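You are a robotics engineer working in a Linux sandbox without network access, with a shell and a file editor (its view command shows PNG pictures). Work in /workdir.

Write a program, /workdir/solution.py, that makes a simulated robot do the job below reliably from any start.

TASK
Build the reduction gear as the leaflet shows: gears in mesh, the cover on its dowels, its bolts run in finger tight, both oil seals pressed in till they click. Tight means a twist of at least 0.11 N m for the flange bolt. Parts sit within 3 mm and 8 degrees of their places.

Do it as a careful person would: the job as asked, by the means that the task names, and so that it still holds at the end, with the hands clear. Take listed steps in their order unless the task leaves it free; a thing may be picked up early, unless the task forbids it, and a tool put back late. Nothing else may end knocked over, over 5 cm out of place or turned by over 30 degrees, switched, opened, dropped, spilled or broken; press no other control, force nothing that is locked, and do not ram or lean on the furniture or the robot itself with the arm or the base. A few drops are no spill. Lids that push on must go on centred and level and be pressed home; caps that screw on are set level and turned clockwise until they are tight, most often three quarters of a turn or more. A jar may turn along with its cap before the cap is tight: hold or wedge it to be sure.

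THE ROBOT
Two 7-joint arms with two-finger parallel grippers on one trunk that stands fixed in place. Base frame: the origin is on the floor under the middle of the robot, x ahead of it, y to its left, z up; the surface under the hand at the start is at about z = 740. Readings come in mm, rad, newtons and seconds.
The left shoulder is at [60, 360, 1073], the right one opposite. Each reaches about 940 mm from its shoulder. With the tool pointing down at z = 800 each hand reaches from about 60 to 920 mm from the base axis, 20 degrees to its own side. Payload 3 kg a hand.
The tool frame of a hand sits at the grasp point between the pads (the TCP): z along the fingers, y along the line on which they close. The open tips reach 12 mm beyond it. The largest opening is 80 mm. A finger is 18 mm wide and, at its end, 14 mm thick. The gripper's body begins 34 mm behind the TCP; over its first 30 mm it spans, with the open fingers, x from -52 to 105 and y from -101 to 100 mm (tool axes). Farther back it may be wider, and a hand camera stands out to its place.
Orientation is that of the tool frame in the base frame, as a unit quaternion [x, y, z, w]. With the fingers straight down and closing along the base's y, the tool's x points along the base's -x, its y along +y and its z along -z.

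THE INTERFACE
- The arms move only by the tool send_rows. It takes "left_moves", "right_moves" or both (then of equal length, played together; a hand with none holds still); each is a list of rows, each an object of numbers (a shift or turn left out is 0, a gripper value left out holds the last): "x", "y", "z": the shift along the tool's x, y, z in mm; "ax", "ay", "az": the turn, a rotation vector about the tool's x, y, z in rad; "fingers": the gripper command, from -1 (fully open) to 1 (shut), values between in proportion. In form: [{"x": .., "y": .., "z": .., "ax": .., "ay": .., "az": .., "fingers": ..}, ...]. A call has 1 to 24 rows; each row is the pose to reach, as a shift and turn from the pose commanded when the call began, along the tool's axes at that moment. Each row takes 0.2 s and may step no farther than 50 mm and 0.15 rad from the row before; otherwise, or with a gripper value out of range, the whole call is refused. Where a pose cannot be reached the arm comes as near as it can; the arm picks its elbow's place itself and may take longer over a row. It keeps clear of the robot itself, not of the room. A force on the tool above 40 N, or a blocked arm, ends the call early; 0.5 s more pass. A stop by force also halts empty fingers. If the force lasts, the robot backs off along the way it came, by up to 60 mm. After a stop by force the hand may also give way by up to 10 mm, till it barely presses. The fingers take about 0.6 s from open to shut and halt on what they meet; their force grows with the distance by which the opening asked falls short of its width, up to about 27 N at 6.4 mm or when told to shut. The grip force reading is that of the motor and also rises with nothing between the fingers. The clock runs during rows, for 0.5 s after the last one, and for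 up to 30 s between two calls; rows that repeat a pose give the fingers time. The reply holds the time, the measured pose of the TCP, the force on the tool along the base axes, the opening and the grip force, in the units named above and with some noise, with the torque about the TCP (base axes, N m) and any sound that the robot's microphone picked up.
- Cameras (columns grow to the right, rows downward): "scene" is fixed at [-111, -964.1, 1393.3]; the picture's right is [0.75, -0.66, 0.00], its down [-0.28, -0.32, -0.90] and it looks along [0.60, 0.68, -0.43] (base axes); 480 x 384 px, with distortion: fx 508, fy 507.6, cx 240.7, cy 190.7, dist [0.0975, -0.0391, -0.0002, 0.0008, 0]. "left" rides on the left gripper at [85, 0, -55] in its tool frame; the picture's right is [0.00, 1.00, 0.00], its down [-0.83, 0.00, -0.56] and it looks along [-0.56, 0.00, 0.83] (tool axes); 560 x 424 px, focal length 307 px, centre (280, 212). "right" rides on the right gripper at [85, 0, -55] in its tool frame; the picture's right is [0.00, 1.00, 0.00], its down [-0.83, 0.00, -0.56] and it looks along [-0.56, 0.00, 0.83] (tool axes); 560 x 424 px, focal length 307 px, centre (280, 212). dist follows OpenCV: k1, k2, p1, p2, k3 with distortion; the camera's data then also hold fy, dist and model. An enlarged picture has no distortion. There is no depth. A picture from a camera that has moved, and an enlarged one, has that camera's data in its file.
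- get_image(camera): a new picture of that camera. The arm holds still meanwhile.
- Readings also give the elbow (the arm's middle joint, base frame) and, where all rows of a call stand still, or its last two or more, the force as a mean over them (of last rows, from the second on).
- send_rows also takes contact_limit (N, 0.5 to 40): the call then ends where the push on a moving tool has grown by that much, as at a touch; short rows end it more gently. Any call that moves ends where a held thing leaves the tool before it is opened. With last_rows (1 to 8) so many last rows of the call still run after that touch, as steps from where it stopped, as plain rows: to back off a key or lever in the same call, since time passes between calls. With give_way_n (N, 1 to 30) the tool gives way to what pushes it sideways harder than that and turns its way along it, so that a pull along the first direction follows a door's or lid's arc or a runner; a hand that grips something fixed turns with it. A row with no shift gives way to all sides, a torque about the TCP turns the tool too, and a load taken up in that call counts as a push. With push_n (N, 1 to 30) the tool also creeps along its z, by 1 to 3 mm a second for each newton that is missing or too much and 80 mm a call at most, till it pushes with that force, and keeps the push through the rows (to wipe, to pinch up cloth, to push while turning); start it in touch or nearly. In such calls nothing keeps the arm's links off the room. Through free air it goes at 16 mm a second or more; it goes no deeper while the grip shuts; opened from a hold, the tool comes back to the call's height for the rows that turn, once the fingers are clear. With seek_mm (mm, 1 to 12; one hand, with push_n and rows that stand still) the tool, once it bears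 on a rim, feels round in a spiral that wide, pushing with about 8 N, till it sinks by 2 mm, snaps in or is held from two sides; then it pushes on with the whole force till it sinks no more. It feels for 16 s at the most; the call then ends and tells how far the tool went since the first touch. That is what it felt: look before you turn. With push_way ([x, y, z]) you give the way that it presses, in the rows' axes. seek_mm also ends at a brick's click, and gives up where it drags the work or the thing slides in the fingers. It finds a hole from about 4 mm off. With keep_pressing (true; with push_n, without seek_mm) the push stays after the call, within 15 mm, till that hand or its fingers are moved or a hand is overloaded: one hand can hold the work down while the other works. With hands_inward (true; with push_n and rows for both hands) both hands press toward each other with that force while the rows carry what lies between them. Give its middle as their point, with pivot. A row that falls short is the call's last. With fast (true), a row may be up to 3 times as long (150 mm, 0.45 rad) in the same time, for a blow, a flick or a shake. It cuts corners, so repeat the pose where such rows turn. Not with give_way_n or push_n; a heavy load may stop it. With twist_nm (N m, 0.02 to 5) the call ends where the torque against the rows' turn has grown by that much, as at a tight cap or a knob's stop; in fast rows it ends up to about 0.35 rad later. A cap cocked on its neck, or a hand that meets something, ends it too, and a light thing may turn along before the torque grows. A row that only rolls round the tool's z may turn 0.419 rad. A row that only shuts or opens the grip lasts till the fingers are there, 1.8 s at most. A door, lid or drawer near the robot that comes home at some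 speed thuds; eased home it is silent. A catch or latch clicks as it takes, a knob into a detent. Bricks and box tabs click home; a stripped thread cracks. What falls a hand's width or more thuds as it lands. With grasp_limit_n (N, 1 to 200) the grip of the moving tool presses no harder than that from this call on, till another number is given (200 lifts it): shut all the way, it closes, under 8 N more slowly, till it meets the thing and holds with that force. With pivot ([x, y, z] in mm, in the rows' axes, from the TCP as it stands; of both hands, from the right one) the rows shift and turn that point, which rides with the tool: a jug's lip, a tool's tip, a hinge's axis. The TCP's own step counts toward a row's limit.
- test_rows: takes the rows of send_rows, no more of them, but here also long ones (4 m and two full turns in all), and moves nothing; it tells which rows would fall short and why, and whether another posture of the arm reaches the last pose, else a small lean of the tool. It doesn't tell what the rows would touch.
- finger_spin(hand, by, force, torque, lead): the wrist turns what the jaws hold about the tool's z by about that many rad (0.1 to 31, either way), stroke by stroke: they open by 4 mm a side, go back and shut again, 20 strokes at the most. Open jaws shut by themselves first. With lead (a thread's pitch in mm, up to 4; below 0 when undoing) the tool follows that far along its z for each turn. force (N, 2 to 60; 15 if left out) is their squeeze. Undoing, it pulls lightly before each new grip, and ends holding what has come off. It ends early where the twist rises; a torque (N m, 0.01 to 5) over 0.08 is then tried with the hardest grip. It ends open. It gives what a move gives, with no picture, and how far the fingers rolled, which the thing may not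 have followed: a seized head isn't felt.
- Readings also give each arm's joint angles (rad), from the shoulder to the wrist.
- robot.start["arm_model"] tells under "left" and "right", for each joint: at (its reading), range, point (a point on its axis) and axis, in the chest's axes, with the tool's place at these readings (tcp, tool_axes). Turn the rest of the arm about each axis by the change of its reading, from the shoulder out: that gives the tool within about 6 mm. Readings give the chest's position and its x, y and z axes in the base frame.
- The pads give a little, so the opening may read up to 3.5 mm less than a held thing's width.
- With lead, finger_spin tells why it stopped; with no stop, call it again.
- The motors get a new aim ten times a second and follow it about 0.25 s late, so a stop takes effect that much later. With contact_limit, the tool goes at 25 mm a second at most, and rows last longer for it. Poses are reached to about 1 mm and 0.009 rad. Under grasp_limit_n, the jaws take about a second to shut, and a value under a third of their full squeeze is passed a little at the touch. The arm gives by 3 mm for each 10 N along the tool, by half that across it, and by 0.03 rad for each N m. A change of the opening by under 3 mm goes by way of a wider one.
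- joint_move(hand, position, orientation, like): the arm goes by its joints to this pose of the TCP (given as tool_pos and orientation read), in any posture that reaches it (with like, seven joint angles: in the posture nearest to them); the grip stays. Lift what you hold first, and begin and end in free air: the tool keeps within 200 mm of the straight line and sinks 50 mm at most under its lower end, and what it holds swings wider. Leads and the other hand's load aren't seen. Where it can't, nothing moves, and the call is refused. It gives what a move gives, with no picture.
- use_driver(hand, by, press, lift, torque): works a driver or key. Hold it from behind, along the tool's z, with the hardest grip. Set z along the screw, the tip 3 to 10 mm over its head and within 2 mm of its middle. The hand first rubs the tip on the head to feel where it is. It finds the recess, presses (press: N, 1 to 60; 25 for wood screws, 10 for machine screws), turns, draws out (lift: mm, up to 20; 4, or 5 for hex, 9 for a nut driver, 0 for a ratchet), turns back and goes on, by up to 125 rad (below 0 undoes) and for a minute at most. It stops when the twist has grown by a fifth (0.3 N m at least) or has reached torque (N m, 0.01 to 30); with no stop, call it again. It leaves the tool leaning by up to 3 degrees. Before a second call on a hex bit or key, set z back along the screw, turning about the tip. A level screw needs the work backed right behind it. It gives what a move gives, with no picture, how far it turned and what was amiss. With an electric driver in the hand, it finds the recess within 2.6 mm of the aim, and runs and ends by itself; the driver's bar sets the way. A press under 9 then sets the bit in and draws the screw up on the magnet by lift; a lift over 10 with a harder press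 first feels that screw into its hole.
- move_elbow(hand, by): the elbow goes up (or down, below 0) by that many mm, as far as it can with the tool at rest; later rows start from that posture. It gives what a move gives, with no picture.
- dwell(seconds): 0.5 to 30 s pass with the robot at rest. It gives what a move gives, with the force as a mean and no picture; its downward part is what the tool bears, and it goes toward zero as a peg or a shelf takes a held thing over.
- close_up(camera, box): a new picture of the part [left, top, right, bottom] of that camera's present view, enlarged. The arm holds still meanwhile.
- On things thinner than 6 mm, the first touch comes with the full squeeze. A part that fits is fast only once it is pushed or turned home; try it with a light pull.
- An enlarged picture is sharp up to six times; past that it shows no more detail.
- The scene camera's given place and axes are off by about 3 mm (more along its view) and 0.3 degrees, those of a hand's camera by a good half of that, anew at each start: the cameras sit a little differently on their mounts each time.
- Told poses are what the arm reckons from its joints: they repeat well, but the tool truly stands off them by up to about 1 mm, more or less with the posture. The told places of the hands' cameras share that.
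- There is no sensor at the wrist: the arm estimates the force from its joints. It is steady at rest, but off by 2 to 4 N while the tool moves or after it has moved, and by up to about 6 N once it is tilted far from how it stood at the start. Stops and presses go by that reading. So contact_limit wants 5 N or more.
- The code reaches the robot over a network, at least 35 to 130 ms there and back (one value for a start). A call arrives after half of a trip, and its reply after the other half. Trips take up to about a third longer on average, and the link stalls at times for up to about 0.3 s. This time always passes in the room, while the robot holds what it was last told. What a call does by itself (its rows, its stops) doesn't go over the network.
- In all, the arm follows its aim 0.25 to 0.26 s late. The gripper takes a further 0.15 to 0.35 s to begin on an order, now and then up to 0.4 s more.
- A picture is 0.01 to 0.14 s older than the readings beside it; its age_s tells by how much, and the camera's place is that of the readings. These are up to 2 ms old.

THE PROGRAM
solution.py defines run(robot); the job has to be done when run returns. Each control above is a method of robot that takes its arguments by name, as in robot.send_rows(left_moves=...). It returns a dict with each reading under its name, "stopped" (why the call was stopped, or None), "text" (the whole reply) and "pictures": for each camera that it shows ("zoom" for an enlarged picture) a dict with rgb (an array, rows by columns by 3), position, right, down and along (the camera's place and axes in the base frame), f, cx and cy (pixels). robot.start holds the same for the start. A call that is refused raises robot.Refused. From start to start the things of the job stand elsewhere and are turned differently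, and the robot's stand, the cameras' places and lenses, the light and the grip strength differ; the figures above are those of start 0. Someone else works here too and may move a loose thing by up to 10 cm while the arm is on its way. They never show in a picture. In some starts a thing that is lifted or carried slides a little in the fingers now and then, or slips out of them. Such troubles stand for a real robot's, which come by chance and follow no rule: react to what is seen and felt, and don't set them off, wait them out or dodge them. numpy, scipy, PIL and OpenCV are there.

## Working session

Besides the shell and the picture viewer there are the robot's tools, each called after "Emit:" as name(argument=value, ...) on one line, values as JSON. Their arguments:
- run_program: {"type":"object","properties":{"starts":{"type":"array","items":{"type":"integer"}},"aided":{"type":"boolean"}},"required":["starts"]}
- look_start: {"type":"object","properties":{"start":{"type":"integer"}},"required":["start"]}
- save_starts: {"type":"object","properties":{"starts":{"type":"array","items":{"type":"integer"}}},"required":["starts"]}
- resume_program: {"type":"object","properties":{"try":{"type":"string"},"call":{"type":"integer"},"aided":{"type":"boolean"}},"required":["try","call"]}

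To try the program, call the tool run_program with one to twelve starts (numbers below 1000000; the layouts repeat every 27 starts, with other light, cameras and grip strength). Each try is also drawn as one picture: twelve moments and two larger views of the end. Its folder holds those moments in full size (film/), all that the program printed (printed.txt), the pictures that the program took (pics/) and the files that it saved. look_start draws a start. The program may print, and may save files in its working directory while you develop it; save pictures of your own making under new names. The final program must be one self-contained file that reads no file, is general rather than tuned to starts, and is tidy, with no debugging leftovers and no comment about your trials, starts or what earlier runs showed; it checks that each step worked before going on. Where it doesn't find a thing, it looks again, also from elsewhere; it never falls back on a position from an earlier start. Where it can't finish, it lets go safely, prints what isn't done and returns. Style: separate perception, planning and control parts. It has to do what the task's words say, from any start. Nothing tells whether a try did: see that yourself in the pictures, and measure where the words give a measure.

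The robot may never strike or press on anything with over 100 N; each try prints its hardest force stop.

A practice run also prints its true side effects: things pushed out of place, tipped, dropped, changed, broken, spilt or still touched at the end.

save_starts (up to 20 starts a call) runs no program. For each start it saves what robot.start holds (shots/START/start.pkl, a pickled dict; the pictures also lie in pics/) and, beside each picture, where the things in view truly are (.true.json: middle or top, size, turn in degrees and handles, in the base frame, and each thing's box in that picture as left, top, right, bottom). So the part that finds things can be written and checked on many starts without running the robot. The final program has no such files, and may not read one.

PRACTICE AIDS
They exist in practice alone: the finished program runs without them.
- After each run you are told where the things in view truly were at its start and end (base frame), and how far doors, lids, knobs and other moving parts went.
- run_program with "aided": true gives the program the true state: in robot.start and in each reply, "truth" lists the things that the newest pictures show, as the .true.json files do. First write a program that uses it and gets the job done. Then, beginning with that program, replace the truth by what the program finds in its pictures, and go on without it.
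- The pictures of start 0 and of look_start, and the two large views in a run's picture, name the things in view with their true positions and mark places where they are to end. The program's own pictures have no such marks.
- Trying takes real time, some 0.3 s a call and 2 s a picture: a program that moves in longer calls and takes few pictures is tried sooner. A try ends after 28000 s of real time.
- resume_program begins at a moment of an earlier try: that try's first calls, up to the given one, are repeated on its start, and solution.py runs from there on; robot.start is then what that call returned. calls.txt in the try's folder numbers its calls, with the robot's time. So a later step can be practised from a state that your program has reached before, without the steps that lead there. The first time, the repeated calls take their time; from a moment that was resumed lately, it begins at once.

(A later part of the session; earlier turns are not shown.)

```bash
cd /workdir; cat src/a_head.py src/b_shapes.py
```

```text
"""Builds the two-stage reduction gear of the leaflet with two arms.

The file has five parts: geometry, the shapes of the parts, perception, planning, control,
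and the job that uses them. Lengths are in mm, angles in degrees unless a name says rad.
A pose is a 4x4 matrix; a part's own frame sits in the middle of its foot, with z up its axis.
"""
import re
from collections import Counter
from contextlib import suppress
from dataclasses import dataclass, field, replace
from functools import cached_property, lru_cache
from itertools import islice, product

import cv2
import numpy as np
from scipy.optimize import least_squares
from scipy.spatial.transform import Rotation

# ======================================================================================
# Geometry
# ======================================================================================

UP = np.array([0.0, 0.0, 1.0])


def pose(position=(0, 0, 0), rotation=None):
    result = np.eye(4)
    result[:3, 3] = position
    if rotation is not None:
        result[:3, :3] = rotation
    return result


def turn(vector_rad):
    return Rotation.from_rotvec(vector_rad).as_matrix()


def turn_of(rotation):
    return Rotation.from_matrix(rotation).as_rotvec()


def about_z(angle):
    return turn(UP * np.radians(angle))


def upright(position, yaw=0.0):
    return pose(position, about_z(yaw))


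def inverse(frame):
    return pose(-frame[:3, :3].T @ frame[:3, 3], frame[:3, :3].T)


def apply(frame, points):
    return np.asarray(points, float) @ frame[:3, :3].T + frame[:3, 3]


def shifted(frame, by):
    return pose(frame[:3, 3] + by, frame[:3, :3])


def turned(frame, rotation, pivot):
    """The frame after a rotation, given in the outer axes, about the point pivot."""
    return pose(pivot + rotation @ (frame[:3, 3] - pivot), rotation @ frame[:3, :3])


def unit(vectors):
    vectors = np.asarray(vectors, float)
    return vectors / np.maximum(np.linalg.norm(vectors, axis=-1, keepdims=True), 1e-12)


def wrap(angle, period=360.0):
    return (angle + period / 2) % period - period / 2


def heading(vector):
    return float(np.degrees(np.arctan2(vector[1], vector[0])))


def yaw_of(frame):
    return heading(frame[:3, 0])


def tilt_of(frame):
    return float(np.degrees(np.arccos(np.clip(frame[2, 2], -1, 1))))


def lies(frame):
    return tilt_of(frame) > 45


def level(angle):
    return np.array([np.cos(np.radians(angle)), np.sin(np.radians(angle)), 0.0])


def swing(start, end):
    """The shortest rotation that takes the direction start to the direction end."""
    axis = np.cross(unit(start), unit(end))
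    return turn(unit(axis) * np.arctan2(np.linalg.norm(axis), unit(start) @ unit(end)))


def levelled(frame):
    """The frame, turned about its origin till its axis is plumb."""
    return turned(frame, swing(frame[:3, 2], UP), frame[:3, 3])


def apart(a, b):
    """The level distance of two points."""
    return float(np.hypot(a[0] - b[0], a[1] - b[1]))


def corners_of(low, high):
    return np.array([(x, y, z) for x in (low[0], high[0]) for y in (low[1], high[1]) for z in (low[2], high[2])])


def span(reach, step):
    count = int(round(reach / step))
    return np.arange(-count, count + 1) * step


# ======================================================================================
# Shapes
# ======================================================================================

EDGE_STEP = 1.0
SKIN = 0.2


@dataclass
class Block:
    """An upright box with rounded corners and no bottom: the room that a thing takes up."""
    half: tuple
    radius: float
    top: float
    at: tuple = (0.0, 0.0)

    @property
    def bounds(self):
        return (*np.subtract(self.at, self.half), 0), (*np.add(self.at, self.half), self.top)

    def outside(self, xy):
        """The level distance from its outline, below 0 within it."""
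        excess = np.abs(xy - self.at) - self.half + self.radius
        return np.linalg.norm(np.maximum(excess, 0), axis=-1) + np.minimum(excess.max(axis=-1), 0) - self.radius

    def distance(self, points):
        side, above = self.outside(points[..., :2]), points[..., 2] - self.top
        return np.hypot(np.maximum(side, 0), np.maximum(above, 0)) + np.minimum(np.maximum(side, above), 0)


class ConvexBlock(Block):
    """A block whose outline is a convex polygon, with its corners listed counterclockwise."""

    def __init__(self, corners, top):
        corners = np.array(corners, float)
        half = np.ptp(corners, axis=0) / 2
        super().__init__(half, 0.0, top, corners.min(axis=0) + half)
        self.normals = unit(np.roll(corners, -1, axis=0) - corners)[:, ::-1] * (1, -1)
        self.offsets = np.sum(self.normals * corners, axis=1)

    def outside(self, xy):
        return (xy @ self.normals.T - self.offsets).max(axis=-1)


def disc(radius, top, at=(0.0, 0.0)):
    return Block((radius, radius), radius, top, tuple(at))


class Region:
    """A flat region with holes that answers which points lie well inside it."""

    CELL = 0.1

    def __init__(self, outline, holes=()):
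        self.low = np.min(outline, axis=0) - 1.0
        size = np.ceil((np.max(outline, axis=0) + 1.0 - self.low) / self.CELL).astype(int)
        mask = np.zeros(size[::-1], np.uint8)
        for polygon, value in [(outline, 1)] + [(hole, 0) for hole in holes]:
            cv2.fillPoly(mask, [np.round((polygon - self.low) / self.CELL).astype(np.int32)], value)
        self.mask = cv2.distanceTransform(mask, cv2.DIST_L2, 3) * self.CELL > SKIN + self.CELL

    def holds(self, u, v):
        column = np.clip((u - self.low[0]) / self.CELL + 0.5, 0, self.mask.shape[1] - 1)
        row = np.clip((v - self.low[1]) / self.CELL + 0.5, 0, self.mask.shape[0] - 1)
        return self.mask[row.astype(int), column.astype(int)]


def line_edge(start, end, step=EDGE_STEP):
    start, end = np.asarray(start, float), np.asarray(end, float)
    count = max(1, int(round(np.linalg.norm(end - start) / step)))
    shares = (np.arange(count)[:, None] + 0.5) / count
    return np.hstack([start + shares * (end - start), np.tile(unit(end - start), (count, 1))])


def ring_edge(at, radius, height):
    count = max(24, int(2 * np.pi * radius / EDGE_STEP))
    angle = (np.arange(count) + 0.5) * 2 * np.pi / count
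    cos, sin = np.cos(angle), np.sin(angle)
    return np.stack([at[0] + radius * cos, at[1] + radius * sin, np.full(count, height),
                     -sin, cos, np.zeros(count)], axis=1)


class Lathe:
    """A turned solid. Its profile lists (radius, height) up the outside and down the bore;
    a corner with a third entry of 0 shows no edge."""

    def __init__(self, profile, at=(0.0, 0.0)):
        self.at = np.array(at, float)
        self.profile = np.array([corner[:2] for corner in profile], float)
        self.marked = [len(corner) == 2 and corner[0] > 0 for corner in profile]
        section = self.profile.copy()
        section[section[:, 0] == 0, 0] = -1.0
        self.region = Region(section)
        radius, heights = self.profile[:, 0].max(), self.profile[:, 1]
        self.bounds = np.array([[*(self.at - radius), heights.min()],
                                [*(self.at + radius), heights.max()]])
        steps = {z for r, z in self.profile if r > self.profile[heights > z, 0].max(initial=-1) + 1.6}
        self.blocks = [disc(self.profile[heights >= z - 2, 0].max(), z, at) for z in sorted(steps)]

    def rounded(self):
        return Outline(self.profile, self.at)

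    def holds(self, points):
        radius = np.hypot(points[..., 0] - self.at[0], points[..., 1] - self.at[1])
        return self.region.holds(radius, points[..., 2])

    def rings(self, eye):
        return [ring_edge(self.at, *corner) for corner, marked in zip(self.profile, self.marked) if marked]

    def edges(self, eye):
        found, toward = self.rings(eye), eye[:2] - self.at
        for (r0, z0), (r1, z1) in zip(self.profile[:-1], self.profile[1:]):
            if r0 == r1 and z1 - z0 > 2 and 0 < r0 < 0.8 * np.linalg.norm(toward):
                spread = np.degrees(np.arccos(r0 / np.linalg.norm(toward)))
                for side in (-spread, spread):
                    x, y = self.at + r0 * level(heading(toward) + side)[:2]
                    found.append(line_edge((x, y, z0), (x, y, z1)))
        return found


class Outline(Lathe):
    """A turned solid that shows its rings only where a face turns away from the eye."""

    def rings(self, eye):
        normals = (np.roll(self.profile, -1, axis=0) - self.profile)[:, ::-1] * (1, -1)
        found = []
        for (radius, height), before, after in zip(self.profile, np.roll(normals, 1, axis=0), normals):
            if radius > 0:
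                ring = ring_edge(self.at, radius, height)
                sight = eye - ring[:, :3]
                sight = np.stack([np.sum(sight[:, :2] * unit(ring[:, :2] - self.at), axis=1), sight[:, 2]], axis=1)
                found.append(ring[(sight @ before) * (sight @ after) < 0])
        return found


class Prism:
    """An upright solid with a polygon for its outline, and perhaps one for a bore."""

    def __init__(self, outline, low, high, bore=None, rims=None, posts=True):
        polygons = [outline] + ([] if bore is None else [bore])
        self.region = Region(outline, polygons[1:])
        self.bounds = np.array([[*outline.min(axis=0), low], [*outline.max(axis=0), high]])
        half = np.ptp(outline, axis=0) / 2
        round_one = disc(np.linalg.norm(outline, axis=1).max(), high)
        self.blocks = [round_one if half[1] < 1.3 * half[0] else Block(half, half[0], high, self.bounds[0, :2] + half)]
        self.lines = []
        for polygon in polygons:
            for a, b in zip(polygon, np.roll(polygon, -1, axis=0)):
                self.lines += [line_edge((*a, z), (*b, z))
                               for z in ((low, high) if rims is None else rims)]
                if posts:
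                    self.lines.append(line_edge((*a, low), (*a, high), EDGE_STEP / 2))

    def rounded(self):
        radius, (low, high) = 0.97 * self.blocks[0].radius, self.bounds[:, 2]
        return Outline([(0, low), (radius, low), (radius, high), (0, high)])

    def holds(self, points):
        low, high = self.bounds[:, 2]
        return ((points[..., 2] > low + SKIN) & (points[..., 2] < high - SKIN)
                & self.region.holds(points[..., 0], points[..., 1]))

    def edges(self, eye):
        return self.lines


class Shape:
    """A part made of solids. period is the turn about its axis after which it looks the same
    (0 for a round part). A slim one is apt to lie on its side after a fall."""

    def __init__(self, name, solids, period=0.0):
        self.name, self.solids, self.period = name, solids, period
        bounds = np.array([solid.bounds for solid in solids])
        self.low, self.high = bounds[:, 0].min(axis=0), bounds[:, 1].max(axis=0)
        self.height = self.high[2]
        self.radius = np.abs(bounds[:, :, :2]).max()
        self.middle, self.size = UP * self.height / 2, max(self.height / 2, self.radius)
        self.slim = self.height > 1.5 * self.radius
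        self.blocks = [block for solid in solids for block in solid.blocks]

    @cached_property
    def rough(self):
        """The shape to look for after a fall: a slim one without teeth and flats, as it may have rolled."""
        return Shape(self.name, [solid.rounded() for solid in self.solids]) if self.slim else self

    @cached_property
    def sections(self):
        """A round shape as a row of cylinders, each with its radius and the heights of its ends."""
        profiles = [solid.rounded().profile for solid in self.solids]
        return [(max(r0, r1), z0, z1) for profile in profiles
                for (r0, z0), (r1, z1) in zip(profile[:-1], profile[1:]) if z1 > z0 + 1]

    @cached_property
    def skin(self):
        """Points round its outside."""
        if self.slim:
            rings = {(0, 0, radius, z) for radius, low, high in self.sections
                     for z in np.linspace(low, high, int((high - low) / 12) + 2)}
        else:
            rings = {(block.at[0], block.at[1] + side * (block.half[1] - block.radius), block.radius, z)
                     for block in self.blocks for side in (-1, 1) for z in (0, block.top)}
        return np.vstack([ring_edge((x, y), radius, z)[::3, :3] for x, y, radius, z in sorted(rings)])

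    def resting(self, place, frame):
        """The pose in which it settles from the frame's attitude on a level top, its middle over place."""
        tilts = np.radians(np.arange(60, 120, 0.5) if lies(frame) else [0.0])
        radii, heights = np.hypot(*self.skin[:, :2].T), self.skin[:, 2] - self.height / 2
        rises = (np.outer(np.sin(tilts), radii) - np.outer(np.cos(tilts), heights)).max(axis=1)
        tilt, axis = tilts[rises.argmin()], frame[:3, 2]
        rotation = swing(axis, np.sin(tilt) * level(heading(axis)) + np.cos(tilt) * UP) @ frame[:3, :3]
        return pose(place + rises.min() * UP - rotation @ self.middle, rotation)

    def hides(self, points, eye):
        """Which of the points it hides from the eye; all is in its own frame."""
        rays = unit(eye - points)
        safe = np.where(np.abs(rays) < 1e-9, 1e-9, rays)
        hidden = np.zeros(len(points), bool)
        for solid in self.solids:
            walls = (solid.bounds[:, None, :] - points) / safe
            enter = np.maximum(walls.min(axis=0).max(axis=1), 0.0)
            leave = walls.max(axis=0).min(axis=1)
            crossing = np.flatnonzero((leave > enter) & ~hidden)
            if len(crossing):
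                length = (leave - enter)[crossing, None]
                shares = np.linspace(0, 1, int(np.clip(length.max() / 0.3, 8, 80))) ** 1.5
                along = enter[crossing, None] + length * shares
                samples = points[crossing, None] + along[..., None] * rays[crossing, None]
                hidden[crossing] = solid.holds(samples).any(axis=1)
        return hidden

    def edges(self, eye):
        """Points and directions of the edges that show from the eye."""
        edges = np.vstack([edge for solid in self.solids for edge in solid.edges(eye)])
        edges = edges[~self.hides(edges[:, :3], eye)]
        return edges[:, :3], edges[:, 3:]


@dataclass(eq=False)
class Furniture:
    """Something that only stands about; a rack has slots, each with the shape that it holds."""
    name: str
    blocks: list
    slots: tuple = ()


def hexagon(across_flats, first_corner=30.0):
    radius = across_flats / np.sqrt(3)
    return np.array([radius * level(first_corner + 60 * k)[:2] for k in range(6)])


def cogs(count, flank):
    """The outline of a gear with a tooth on the x axis; flank lists (radius, half thickness)."""
    tooth = [(r, -w) for r, w in flank] + [(r, w) for r, w in flank[::-1]]
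    return np.array([r * level(360 * k / count + np.degrees(w / r))[:2]
                     for k in range(count) for r, w in tooth])


def hull_of_discs(discs):
    points = np.vstack([ring_edge(at, radius, 0)[::3, :2] for at, radius in discs])
    return cv2.convexHull(points.astype(np.float32))[:, 0].astype(float)
```

```bash
cd /workdir; cat src/c_parts.py src/d_vision.py
```

```text
TABLE = 740.0
BASE_HEIGHT = 24.0
POCKET_DEPTH = 5.0

# Places on the housing's base, seen from its middle pocket, with z = 0 on its face.
AXES = {"input": (0.0, 38.3), "middle": (0.0, 0.0), "output": (0.0, -38.3)}
DOWEL_HOLES = {"left": (0.0, 71.5), "near": (-44.0, -20.0)}
BOLT_HOLES = {"right": (0.0, -82.3), "near": (-37.5, 30.0), "far": (37.5, 30.0)}
GEAR_TEETH, PINION_TEETH = 26, 12

GEAR_OUTLINE = cogs(GEAR_TEETH, [(23.5, 1.75), (26.0, 1.3), (27.8, 0.5)])
PINION_OUTLINE = cogs(PINION_TEETH, [(9.5, 1.3), (12.0, 1.3), (13.8, 0.45)])

BASE = Shape("base", [Lathe([(r + 0.5, -3, 0), (r + 1.5, -1, 0), (r + 0.5, 0, 0), (r, 0), (r, -3, 0)], at)
                      for places, r in ((AXES, 16.1), (DOWEL_HOLES, 4.05), (BOLT_HOLES, 4.05))
                      for at in places.values()], 360)
SLAB = Shape("face of the base", [Prism(hull_of_discs([((0, -20), 65), ((0, 20), 65)]), -BASE_HEIGHT, 0)])
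BEARING = Shape("bearing", [Lathe([
    (15.3, 0, 0), (16, 0.8), (16, 9.25), (15.3, 10), (13.15, 9.25), (8.85, 9.25), (6.85, 10),
    (6.15, 9.25), (6.15, 0.8), (6.85, 0, 0)])])
GEAR = Shape("gear", [
    Prism(GEAR_OUTLINE, 0, 12, rims=[12], posts=False),
    Prism(hull_of_discs([((0, 0), 10.7)]), 12, 15, hexagon(14.4, 0), rims=[15], posts=False)], 180)
SLEEVE = Shape("sleeve", [Lathe([
    (8.9, 0.5), (8.9, 14.5), (8.5, 15), (6.65, 15), (6.25, 14.5), (6.25, 0.5)])])
SEAL = Shape("seal", [Lathe([
    (12.2, 0, 0), (13, 0.8), (13, 9.2), (12.2, 10), (7.45, 10), (6.6, 9.2), (6.6, 0.8)])])
DOWEL = Shape("dowel", [Lathe([(0, 0), (3, 0, 0), (4, 1.5), (4, 26.5), (3, 28), (0, 28)])])
BOLT = Shape("bolt", [
    Lathe([(0, 0), (3, 0, 0), (3.7, 1), (3.7, 58, 0), (8.6, 58, 0), (8.6, 59.2), (8.55, 60.2), (0, 60.2)]),
    Prism(hexagon(13), 60.2, 70, rims=[70])], 60)
JOURNAL = [(0, 0), (4.5, 0, 0), (6, 2), (6, 10, 0)]
OUTPUT_SHAFT = Shape("output shaft", [
    Lathe(JOURNAL + [(10, 10), (10, 12.5), (6, 12.5, 0), (6, 25.5), (6, 85.8), (4.45, 87.8), (0, 87.8)]),
    Prism(hexagon(14, 0), 12.5, 22.5, rims=[12.5])], 60)
SHORT_PINION = Shape("short pinion shaft", [
    Lathe(JOURNAL + [(9.4, 10, 0), (9.4, 27.5), (6, 27.5, 0), (6, 41.2), (6, 50.8), (4.45, 52.8), (0, 52.8)]),
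    Prism(PINION_OUTLINE, 12.5, 24.5, posts=False),
    Prism(hexagon(14, 15), 27.5, 38)], 60)
LONG_PINION = Shape("long pinion shaft", [
    Lathe(JOURNAL + [(8.1, 10), (8.1, 42.5), (6, 42.5), (6, 85.8), (4.45, 87.8), (0, 87.8)]),
    Prism(PINION_OUTLINE, 27.5, 39.5, posts=False)], 30)
COVER = Shape("cover", [
    Prism(hull_of_discs([(AXES["input"], 24.5), (AXES["middle"], 35), (AXES["output"], 35)]),
          0, 52, rims=[52], posts=False),
    Lathe([(0, 52), (14, 52, 0), (14, 70.9), (13, 71.9, 0), (0, 71.9)]),
    *[Lathe([(17.4, 52, 0), (17.4, 60.45), (13.28, 60.45), (13.28, 56.5, 0), (7.2, 56.5), (7.2, 52, 0)], AXES[axis])
      for axis in ("input", "output")],
    *[Lathe([(9.35, 0, 0), (9.35, 52), (4.55, 52), (4.55, 0, 0)], at) for at in BOLT_HOLES.values()],
    *[Lathe([(9.4, 0, 0), (9.4, 13.4), (4.35, 13.4), (4.35, 0, 0)], at) for at in DOWEL_HOLES.values()]], 360)
REVERSIBLE = (BEARING, DOWEL, SLEEVE)
TEETH = {GEAR: GEAR_TEETH, SHORT_PINION: PINION_TEETH, LONG_PINION: PINION_TEETH}
HEX_CORNER = {OUTPUT_SHAFT: 0.0, SHORT_PINION: 15.0}
FLATS = {GEAR: Shape("bore of the gear", [Prism(hexagon(14.4, 0), 12, 15, rims=[15], posts=False)], 60),
         SHORT_PINION: Shape("flats of the pinion", [SHORT_PINION.solids[2], Lathe([(0, 38), (6, 38, 0), (6, 51.8, 0), (0, 51.8)])], 60)}

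BASE_FLANK = [(9, -90), (35, -61), (54, -25), (55.5, -19), (49, 31), (46, 38), (9, 79)]
FIXTURE = Furniture("fixture", [Block((84.5, 117.5), 5, 10.5), *[disc(5, 16, at) for at in product((-72, 72), (-105, 105))]])
MOUNT = Furniture("base and its clamps", [
    ConvexBlock([(0, -94), *BASE_FLANK, (0, 84), *[(-x, y) for x, y in BASE_FLANK[::-1]]], 0),
    Block((13, 9), 3, 9, (-62, 5)), Block((13, 9), 3, 9, (62, -20.5))])
SHAFT_RACK = Furniture("shaft rack", [Block((25.5, 95.5), 4, 14)],
                       ((LONG_PINION, 62), (OUTPUT_SHAFT, 0), (SHORT_PINION, -62)))
BOLT_RACK = Furniture("bolt rack", [Block((22, 70), 4, 34)], ((BOLT, 48), (BOLT, 0), (BOLT, -48)))
DOWEL_RACK = Furniture("dowel rack", [Block((20, 40), 4, 12.5)], ((DOWEL, 22), (DOWEL, -22)))
RACKS = (BOLT_RACK, DOWEL_RACK, SHAFT_RACK)
RACK_FLOOR = 4.0
LEAFLET = Furniture("leaflet", [Block((100, 215), 0, top, (100 + 0.55 * (top - 20), 0)) for top in range(20, 290, 20)])


def finger_boxes(gap, margin=0.0):
    """The two fingers as boxes (low corner, high corner) in the tool's frame."""
    boxes = [np.sort([(-half_x, side * (gap / 2 + inner), back), (half_x, side * (gap / 2 + outer), front)], axis=0)
             for half_x, inner, outer, back, front in ((9, 0, 14.5, -6, 12), (10.5, 6, 20.5, -16, -6), (11.5, 7, 26.5, -34, -16))
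             for side in (-1, 1)]
    return [box + np.array([[-margin], [margin]]) for box in boxes]
# ======================================================================================
# Perception: pictures and edge fitting
# ======================================================================================

_SIN, _COS = np.sin(np.radians(34.2)), np.cos(np.radians(34.2))
CAMERA_MOUNT = pose((85, 0, -55), np.array([[0, -_COS, -_SIN], [1, 0, 0], [0, -_SIN, _COS]]))
PICTURE_SIZE = np.array([560.0, 424.0])
PICTURE_FOCAL = 307.4
EDGE_CONTRAST = 2.0
DIRECTIONS = 8


def sample(image, pixels):
    pixels = np.asarray(pixels, np.float32)
    count = pixels.size // 2
    rows = np.resize(pixels, (count // 1024 + 1, 1024, 2))
    values = cv2.remap(image, rows, None, cv2.INTER_LINEAR, borderValue=0)
    return values.reshape(-1, *image.shape[2:])[:count].reshape(pixels.shape[:-1] + image.shape[2:])


def ramp(values, low, high):
    return np.clip((values - low) / (high - low), 0, 1)


def saturate(squared_slope, contrast=EDGE_CONTRAST):
    return squared_slope / (squared_slope + contrast ** 2)


def sheen(warmth):
    """The table's own warmth at each pixel: it grows smoothly toward the reflection of a lamp."""
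    small = cv2.resize(warmth, None, fx=0.25, fy=0.25, interpolation=cv2.INTER_AREA)
    ground = np.zeros_like(small)
    for _ in range(8):
        bare = cv2.erode((small < ground + 0.05).astype(np.float32), np.ones((3, 3)))
        ground = cv2.GaussianBlur(small * bare, (0, 0), 6) / (cv2.GaussianBlur(bare, (0, 0), 6) + 0.003)
    return cv2.resize(ground, warmth.shape[::-1])


class View:
    """One picture of a hand camera, with the poses of the camera and the tool."""

    def __init__(self, picture, correction=np.eye(4), gap=80.0):
        axes = np.array([picture["right"], picture["down"], picture["along"]], float).T
        self.told = pose(picture["position"], Rotation.from_matrix(axes).as_matrix())
        self.tool = self.told @ inverse(CAMERA_MOUNT)
        self.camera = self.told @ correction
        self.gap = gap
        self.rgb = np.asarray(picture["rgb"])
        self.focal = float(picture["f"])
        self.centre = np.array([picture["cx"], picture["cy"]]) - 0.5
        self.size = np.array(self.rgb.shape[1::-1])
        self._slopes, self._maps = {}, {}

    @property
    def eye(self):
        return self.camera[:3, 3]

    def project(self, points):
        local = (points - self.eye) @ self.camera[:3, :3]
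        return self.centre + self.focal * local[..., :2] / np.maximum(local[..., 2:], 1.0)

    def on_plane(self, pixels, height):
        flat = (np.asarray(pixels, float) - self.centre) / self.focal
        rays = np.concatenate([flat, np.ones_like(flat[..., :1])], axis=-1) @ self.camera[:3, :3].T
        return self.eye + rays * (height - self.eye[2]) / rays[..., 2:]

    def scale(self, point):
        """Pixels per mm at the point."""
        return self.focal / max((point - self.eye) @ self.camera[:3, 2], 1.0)

    def contains(self, pixels, border=4):
        return np.all((pixels > border) & (pixels < self.size - 1 - border), axis=-1)

    @cached_property
    def tones(self):
        """How surely each pixel has each tone. Hues count from the table's, which shade leaves alone."""
        red, green, blue = np.moveaxis(np.log(cv2.GaussianBlur(self.rgb.astype(np.float32), (0, 0), 0.7) + 5), -1, 0)
        warmth, tint = red - blue, green - (red + blue) / 2
        bare = warmth < np.percentile(warmth, 10) + 0.08
        warmth, tint = warmth - np.median(warmth[bare]), tint - np.median(tint[bare])
        thing, warm = ramp(warmth - sheen(warmth), 0.05, 0.11), ramp(warmth, 0.58, 0.66)
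        return {"table": 1 - thing, "thing": thing, "grey": thing * (1 - ramp(warmth, 0.36, 0.44)),
                "cream": ramp(warmth, 0.29, 0.35) * (1 - warm), "copper": warm * ramp(tint, -0.1, -0.06),
                "brass": ramp(warmth, 0.4, 0.52) * ramp(tint, 0.01, 0.05), "red": warm * ramp(-tint, 0.04, 0.08)}

    @cached_property
    def free_pixels(self):
        """A mask of the pixels that the open fingers leave free."""
        mask = np.ones(self.rgb.shape[:2], np.float32)
        for low, high in finger_boxes(self.gap, 1.5):
            corners = self.project(apply(self.tool, corners_of(low, high)))
            cv2.fillConvexPoly(mask, cv2.convexHull(np.round(corners).astype(np.int32)), 0)
        return mask

    def covers(self, point, radius):
        """Whether a thing of that radius at the point would show whole."""
        return bool(sample(self.free_pixels, self.project(point + ring_edge((0, 0), radius, 0)[::5, :3])).min() > 0.99)

    def changes(self, before):
        """How surely each pixel has changed since an earlier view from about the same place."""
        pixels = np.stack(np.meshgrid(*map(np.arange, self.size)), axis=-1)
        earlier = before.project(self.on_plane(pixels, TABLE + 15))
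        now, then = (np.log(cv2.GaussianBlur(view.rgb.astype(np.float32), (0, 0), 0.9) + 15) for view in (self, before))
        then, seen = sample(then, earlier), self.free_pixels * sample(before.free_pixels, earlier) > 0.99
        then += np.median((now - then)[seen], axis=0)
        near = np.ones((3, 3))
        excess = np.maximum(now - cv2.dilate(then, near), cv2.erode(then, near) - now).max(axis=2)
        return ramp(excess, 0.06, 0.16) * seen

    def normals(self, points, directions):
        along = unit(self.project(points + 0.1 * directions) - self.project(points))
        return np.stack([along[..., 1], -along[..., 0]], axis=-1)

    def slopes(self, blur=1.1):
        """The structure tensor (xx, xy, yy) of the picture, with its dark tones lifted."""
        if blur not in self._slopes:
            tones = (255 * (self.rgb / 255.0) ** 0.7).astype(np.float32)
            smooth = cv2.GaussianBlur(tones, (0, 0), blur)
            dx, dy = (cv2.Sobel(smooth, cv2.CV_32F, *order, scale=0.125) for order in ((1, 0), (0, 1)))
            self._slopes[blur] = np.stack([(a * b).mean(axis=2) for a, b in ((dx, dx), (dx, dy), (dy, dy))], axis=-1)
        return self._slopes[blur]

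    def edge_maps(self, slack):
        """How surely an edge lies within slack pixels: a map for each direction of its normal, one under the other."""
        if slack not in self._maps:
            xx, xy, yy = np.moveaxis(self.slopes(), -1, 0)
            maps = []
            for angle in np.arange(DIRECTIONS) * np.pi / DIRECTIONS:
                cos, sin = np.float32(np.cos(angle)), np.float32(np.sin(angle))
                across = np.maximum(xx * cos * cos + 2 * xy * cos * sin + yy * sin * sin, 0)
                sureness = saturate(across) * (across / (xx + yy + 1e-6)) ** 4
                if slack:
                    disc = cv2.getStructuringElement(cv2.MORPH_ELLIPSE, (2 * slack + 1,) * 2)
                    sureness = cv2.GaussianBlur(cv2.dilate(sureness, disc), (0, 0), 0.5 * slack + 0.3)
                maps.append(np.pad(sureness[1:-1, 1:-1], 1))
            self._maps[slack] = np.vstack(maps)
        return self._maps[slack]

    def nearest_edges(self, pixels, normals, reach):
        """For each pixel, how far along its normal the likeliest edge lies, and how sure it is."""
        offsets = span(reach + 0.5, 0.5)
        tensor = sample(self.slopes(), pixels[:, None] + offsets[:, None] * normals[:, None])
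        xx, xy, yy = np.moveaxis(tensor, -1, 0)
        nx, ny = normals[:, :1], normals[:, 1:]
        across = np.maximum(xx * nx * nx + 2 * xy * nx * ny + yy * ny * ny, 0)
        sureness = (saturate(across) * (across / (xx + yy + 1e-6)) ** 3)[:, 1:-1]
        slope = np.sqrt(across)
        sureness *= (slope[:, 1:-1] >= slope[:, :-2]) & (slope[:, 1:-1] > slope[:, 2:])
        merit = sureness * slope[:, 1:-1] ** 0.3 * np.exp(-(offsets[1:-1] / reach) ** 2)
        rows, best = np.arange(len(pixels)), merit.argmax(axis=1)
        weights = slope[rows[:, None], np.clip(best[:, None] + np.arange(-1, 4), 0, len(offsets) - 1)]
        weights = weights - weights.min(axis=1, keepdims=True) + 1e-9
        fine = (weights @ np.arange(-2, 3)) / weights.sum(axis=1)
        return offsets[best + 1] + 0.5 * fine, sureness[rows, best]


def finger_shadow(view, points):
    """Which of the points the fingers hide from the camera."""
    to_tool = inverse(view.tool)
    local, eye = apply(to_tool, points), apply(to_tool, view.eye)
    rays = np.where(np.abs(eye - local) < 1e-9, 1e-9, eye - local)
    hidden = np.zeros(len(points), bool)
    for box in finger_boxes(view.gap, 0.5):
        walls = (box[:, None, :] - local) / rays
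        enter, leave = walls.min(axis=0).max(axis=1), walls.max(axis=0).min(axis=1)
        hidden |= leave > np.maximum(enter, 0)
    return hidden


def visible_edges(view, shape, frame, others=()):
    """The edges of the shape at that pose which show in the view, in the shape's frame."""
    points, directions = shape.edges(apply(inverse(frame), view.eye))
    outer = apply(frame, points)
    sight = unit(outer - view.eye)
    shown = view.contains(view.project(outer)) & ~finger_shadow(view, outer)
    shown &= np.abs(np.sum(sight * (directions @ frame[:3, :3].T), axis=1)) < 0.98
    for other, place in others:
        to_other = inverse(place)
        shown[shown] = ~other.hides(apply(to_other, outer[shown]), apply(to_other, view.eye))
    return points[shown], directions[shown]


def edge_scores(view, points, directions, frames, shifts, slack):
    """For each of the poses at each of the shifts, the mean sureness that the edges lie where it puts them."""
    pick = np.unique(np.linspace(0, len(points) - 1, 250 if len(shifts) < 500 else 100).astype(int))
    moves = np.float32(shifts @ view.camera[:3, :3]).T[:, :, None]
    (left, top), height, scores = np.float32(view.centre), len(view.rgb), []
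    for frame in frames:
        outer = apply(frame, points[pick])
        normals = view.normals(outer, directions[pick] @ frame[:3, :3].T)
        bins = np.round(np.arctan2(normals[:, 1], normals[:, 0]) * DIRECTIONS / np.pi) % DIRECTIONS
        x, y, z = moves + np.float32(apply(inverse(view.camera), outer)).T[:, None]
        scale = view.focal / np.maximum(z, 1)
        rows = np.clip(top + y * scale, 0, height - 1) + np.float32(bins * height)
        scores.append(cv2.remap(view.edge_maps(slack), left + x * scale, rows, cv2.INTER_NEAREST).mean(axis=1))
    return np.array(scores)


@dataclass
class Fit:
    """A pose of a shape, and the share of its edges that the pictures bear out."""
    frame: np.ndarray
    score: float


@dataclass
class Belief:
    """What is known of a pose beforehand: the spread of the shift of the point pivot (mm) and
    of the turn about it (degrees), along the columns of axes."""
    frame: np.ndarray
    shift: tuple
    twist: tuple
    pivot: np.ndarray = field(default_factory=lambda: np.zeros(3))
    axes: np.ndarray = field(default_factory=lambda: np.eye(3))


def refine(views, shape, frame, belief, others=(), reaches=(6, 4, 3, 2, 2, 2)):
    """Moves the pose till the shape's edges lie on those of the pictures."""
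    spread = np.concatenate([belief.shift, np.radians(belief.twist)])
    whiten = np.kron(np.eye(2), belief.axes.T) / spread[:, None]
    edges, score = [], 0.0
    for index, reach in enumerate(reaches):
        if index in (0, 3):
            edges = [visible_edges(view, shape, frame, others) for view in views]
        pivot = apply(frame, belief.pivot)
        drift = np.concatenate([pivot - apply(belief.frame, belief.pivot),
                                turn_of(frame[:3, :3] @ belief.frame[:3, :3].T)])
        normal, pull = whiten.T @ whiten, -whiten.T @ whiten @ drift
        support = []
        for view, (points, directions) in zip(views, edges):
            if len(points) < 12:
                continue
            outer = apply(frame, points)
            pixels = view.project(outer)
            normals = view.normals(outer, directions @ frame[:3, :3].T)
            offsets, sureness = view.nearest_edges(pixels, normals, reach)
            lever = np.stack([np.sum((view.project(outer + 0.01 * axis) - pixels) * normals, axis=1)
                              for axis in np.eye(3)], axis=1) / 0.01
            rows = np.hstack([lever, np.cross(outer - pivot, lever)])
            weights = sureness / (1 + (offsets / (0.5 * reach)) ** 2) * min(1.0, 100 / len(points))
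            normal += rows.T @ (rows * weights[:, None])
            pull += rows.T @ (offsets * weights)
            support.append(sureness * np.exp(-(offsets / 2.0) ** 2))
        if not support:
            return Fit(frame, 0.0)
        step = np.linalg.solve(normal, pull)
        frame = shifted(turned(frame, turn(step[3:]), pivot), step[:3])
        score = float(np.concatenate(support).mean())
    return Fit(frame, score)


def best_fit(views, shape, frames, shifts, step, belief, others=(), tries=3):
    """Scores each of the poses at each of the shifts, which lie about step mm apart, and refines the best few."""
    scores = np.zeros((len(frames), len(shifts)))
    for view in views:
        points, directions = visible_edges(view, shape, belief.frame, others)
        if len(points) >= 12:
            slack = int(0.4 * step * view.scale(apply(belief.frame, belief.pivot)))
            scores += edge_scores(view, points, directions, frames, shifts, slack)
    marks = [(0, 0, 0), (0, 0, shape.height), (shape.radius * bool(shape.period), 0, 0)]
    fits, tried = [], []
    for index in np.argsort(-scores, axis=None)[:3000]:
        frame = shifted(frames[index // len(shifts)], shifts[index % len(shifts)])
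        if all(np.linalg.norm(apply(frame, marks) - other, axis=1).max() >= 2.5 * step for other in tried):
            fits.append(refine(views, shape, frame, belief, others))
            tried.append(apply(frame, marks))
        if len(fits) == tries:
            break
    return max(fits, key=lambda fit: fit.score)


def level_shifts(reach, step):
    return np.array([(x, y, 0) for x in span(reach, step) for y in span(reach, step) if np.hypot(x, y) <= reach + step / 2])


def spun(frame, yaws):
    """The frame, turned about its axis by each of the yaws."""
    return [frame @ upright((0, 0, 0), yaw) for yaw in yaws]


def box_points(shape, frame, margin=0.0):
    """Points round the shape at that pose, to frame a picture of it."""
    low, high = shape.low - margin, shape.high + margin
    if shape.period < 360:
        return apply(frame, np.vstack([ring_edge((0, 0), high[0], z)[::4, :3] for z in (low[2], high[2])]))
    return apply(frame, corners_of(low, high))


def picture_box(camera, points):
    """The part of the camera's view to enlarge so that it shows the points."""
    local = apply(inverse(camera), points)
    pixels = np.clip(PICTURE_SIZE / 2 + PICTURE_FOCAL * local[:, :2] / np.maximum(local[:, 2:], 1.0), 0, PICTURE_SIZE)
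    low, high = pixels.min(axis=0), pixels.max(axis=0)
    half = np.clip(((high - low) / PICTURE_SIZE).max(), 1 / 5.95, 1.0) * PICTURE_SIZE / 2
    middle = np.clip((low + high) / 2, half, PICTURE_SIZE - half)
    return [float(value) for value in (*(middle - half), *(middle + half))]


def calibrate(views, base):
    """Finds how the camera truly sits on its mount from views of the base, whose pose is known
    roughly. Returns the camera's correction and the base's pose, or None."""
    belief = Belief(base, (9, 9, 5), (1, 1, 4))
    fits = [best_fit([view], BASE, spun(base, span(3, 1)), level_shifts(9, 1), 1, belief) for view in views]
    seen = [(view.told, inverse(view.camera) @ fit.frame) for view, fit in zip(views, fits) if fit.score > 0.5]
    if len(seen) < 3:
        return None

    def unpack(x):
        return pose(x[:3], turn(np.radians(x[3:6]))), base @ upright(x[6:9], x[9])

    def misfit(x):
        correction, place = unpack(x)
        errors = [x[:6] / (2, 2, 2, 0.3, 0.3, 0.3), [(place[2, 3] - TABLE - BASE_HEIGHT) / 0.6]]
        for told, relative in seen:
            error = inverse(place) @ told @ correction @ relative
            errors += [error[:3, 3] / (0.2, 0.2, 0.3), turn_of(error[:3, :3]) / (0.005, 0.005, 0.0007)]
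        return np.concatenate(errors)

    return unpack(least_squares(misfit, np.zeros(10)).x)
```

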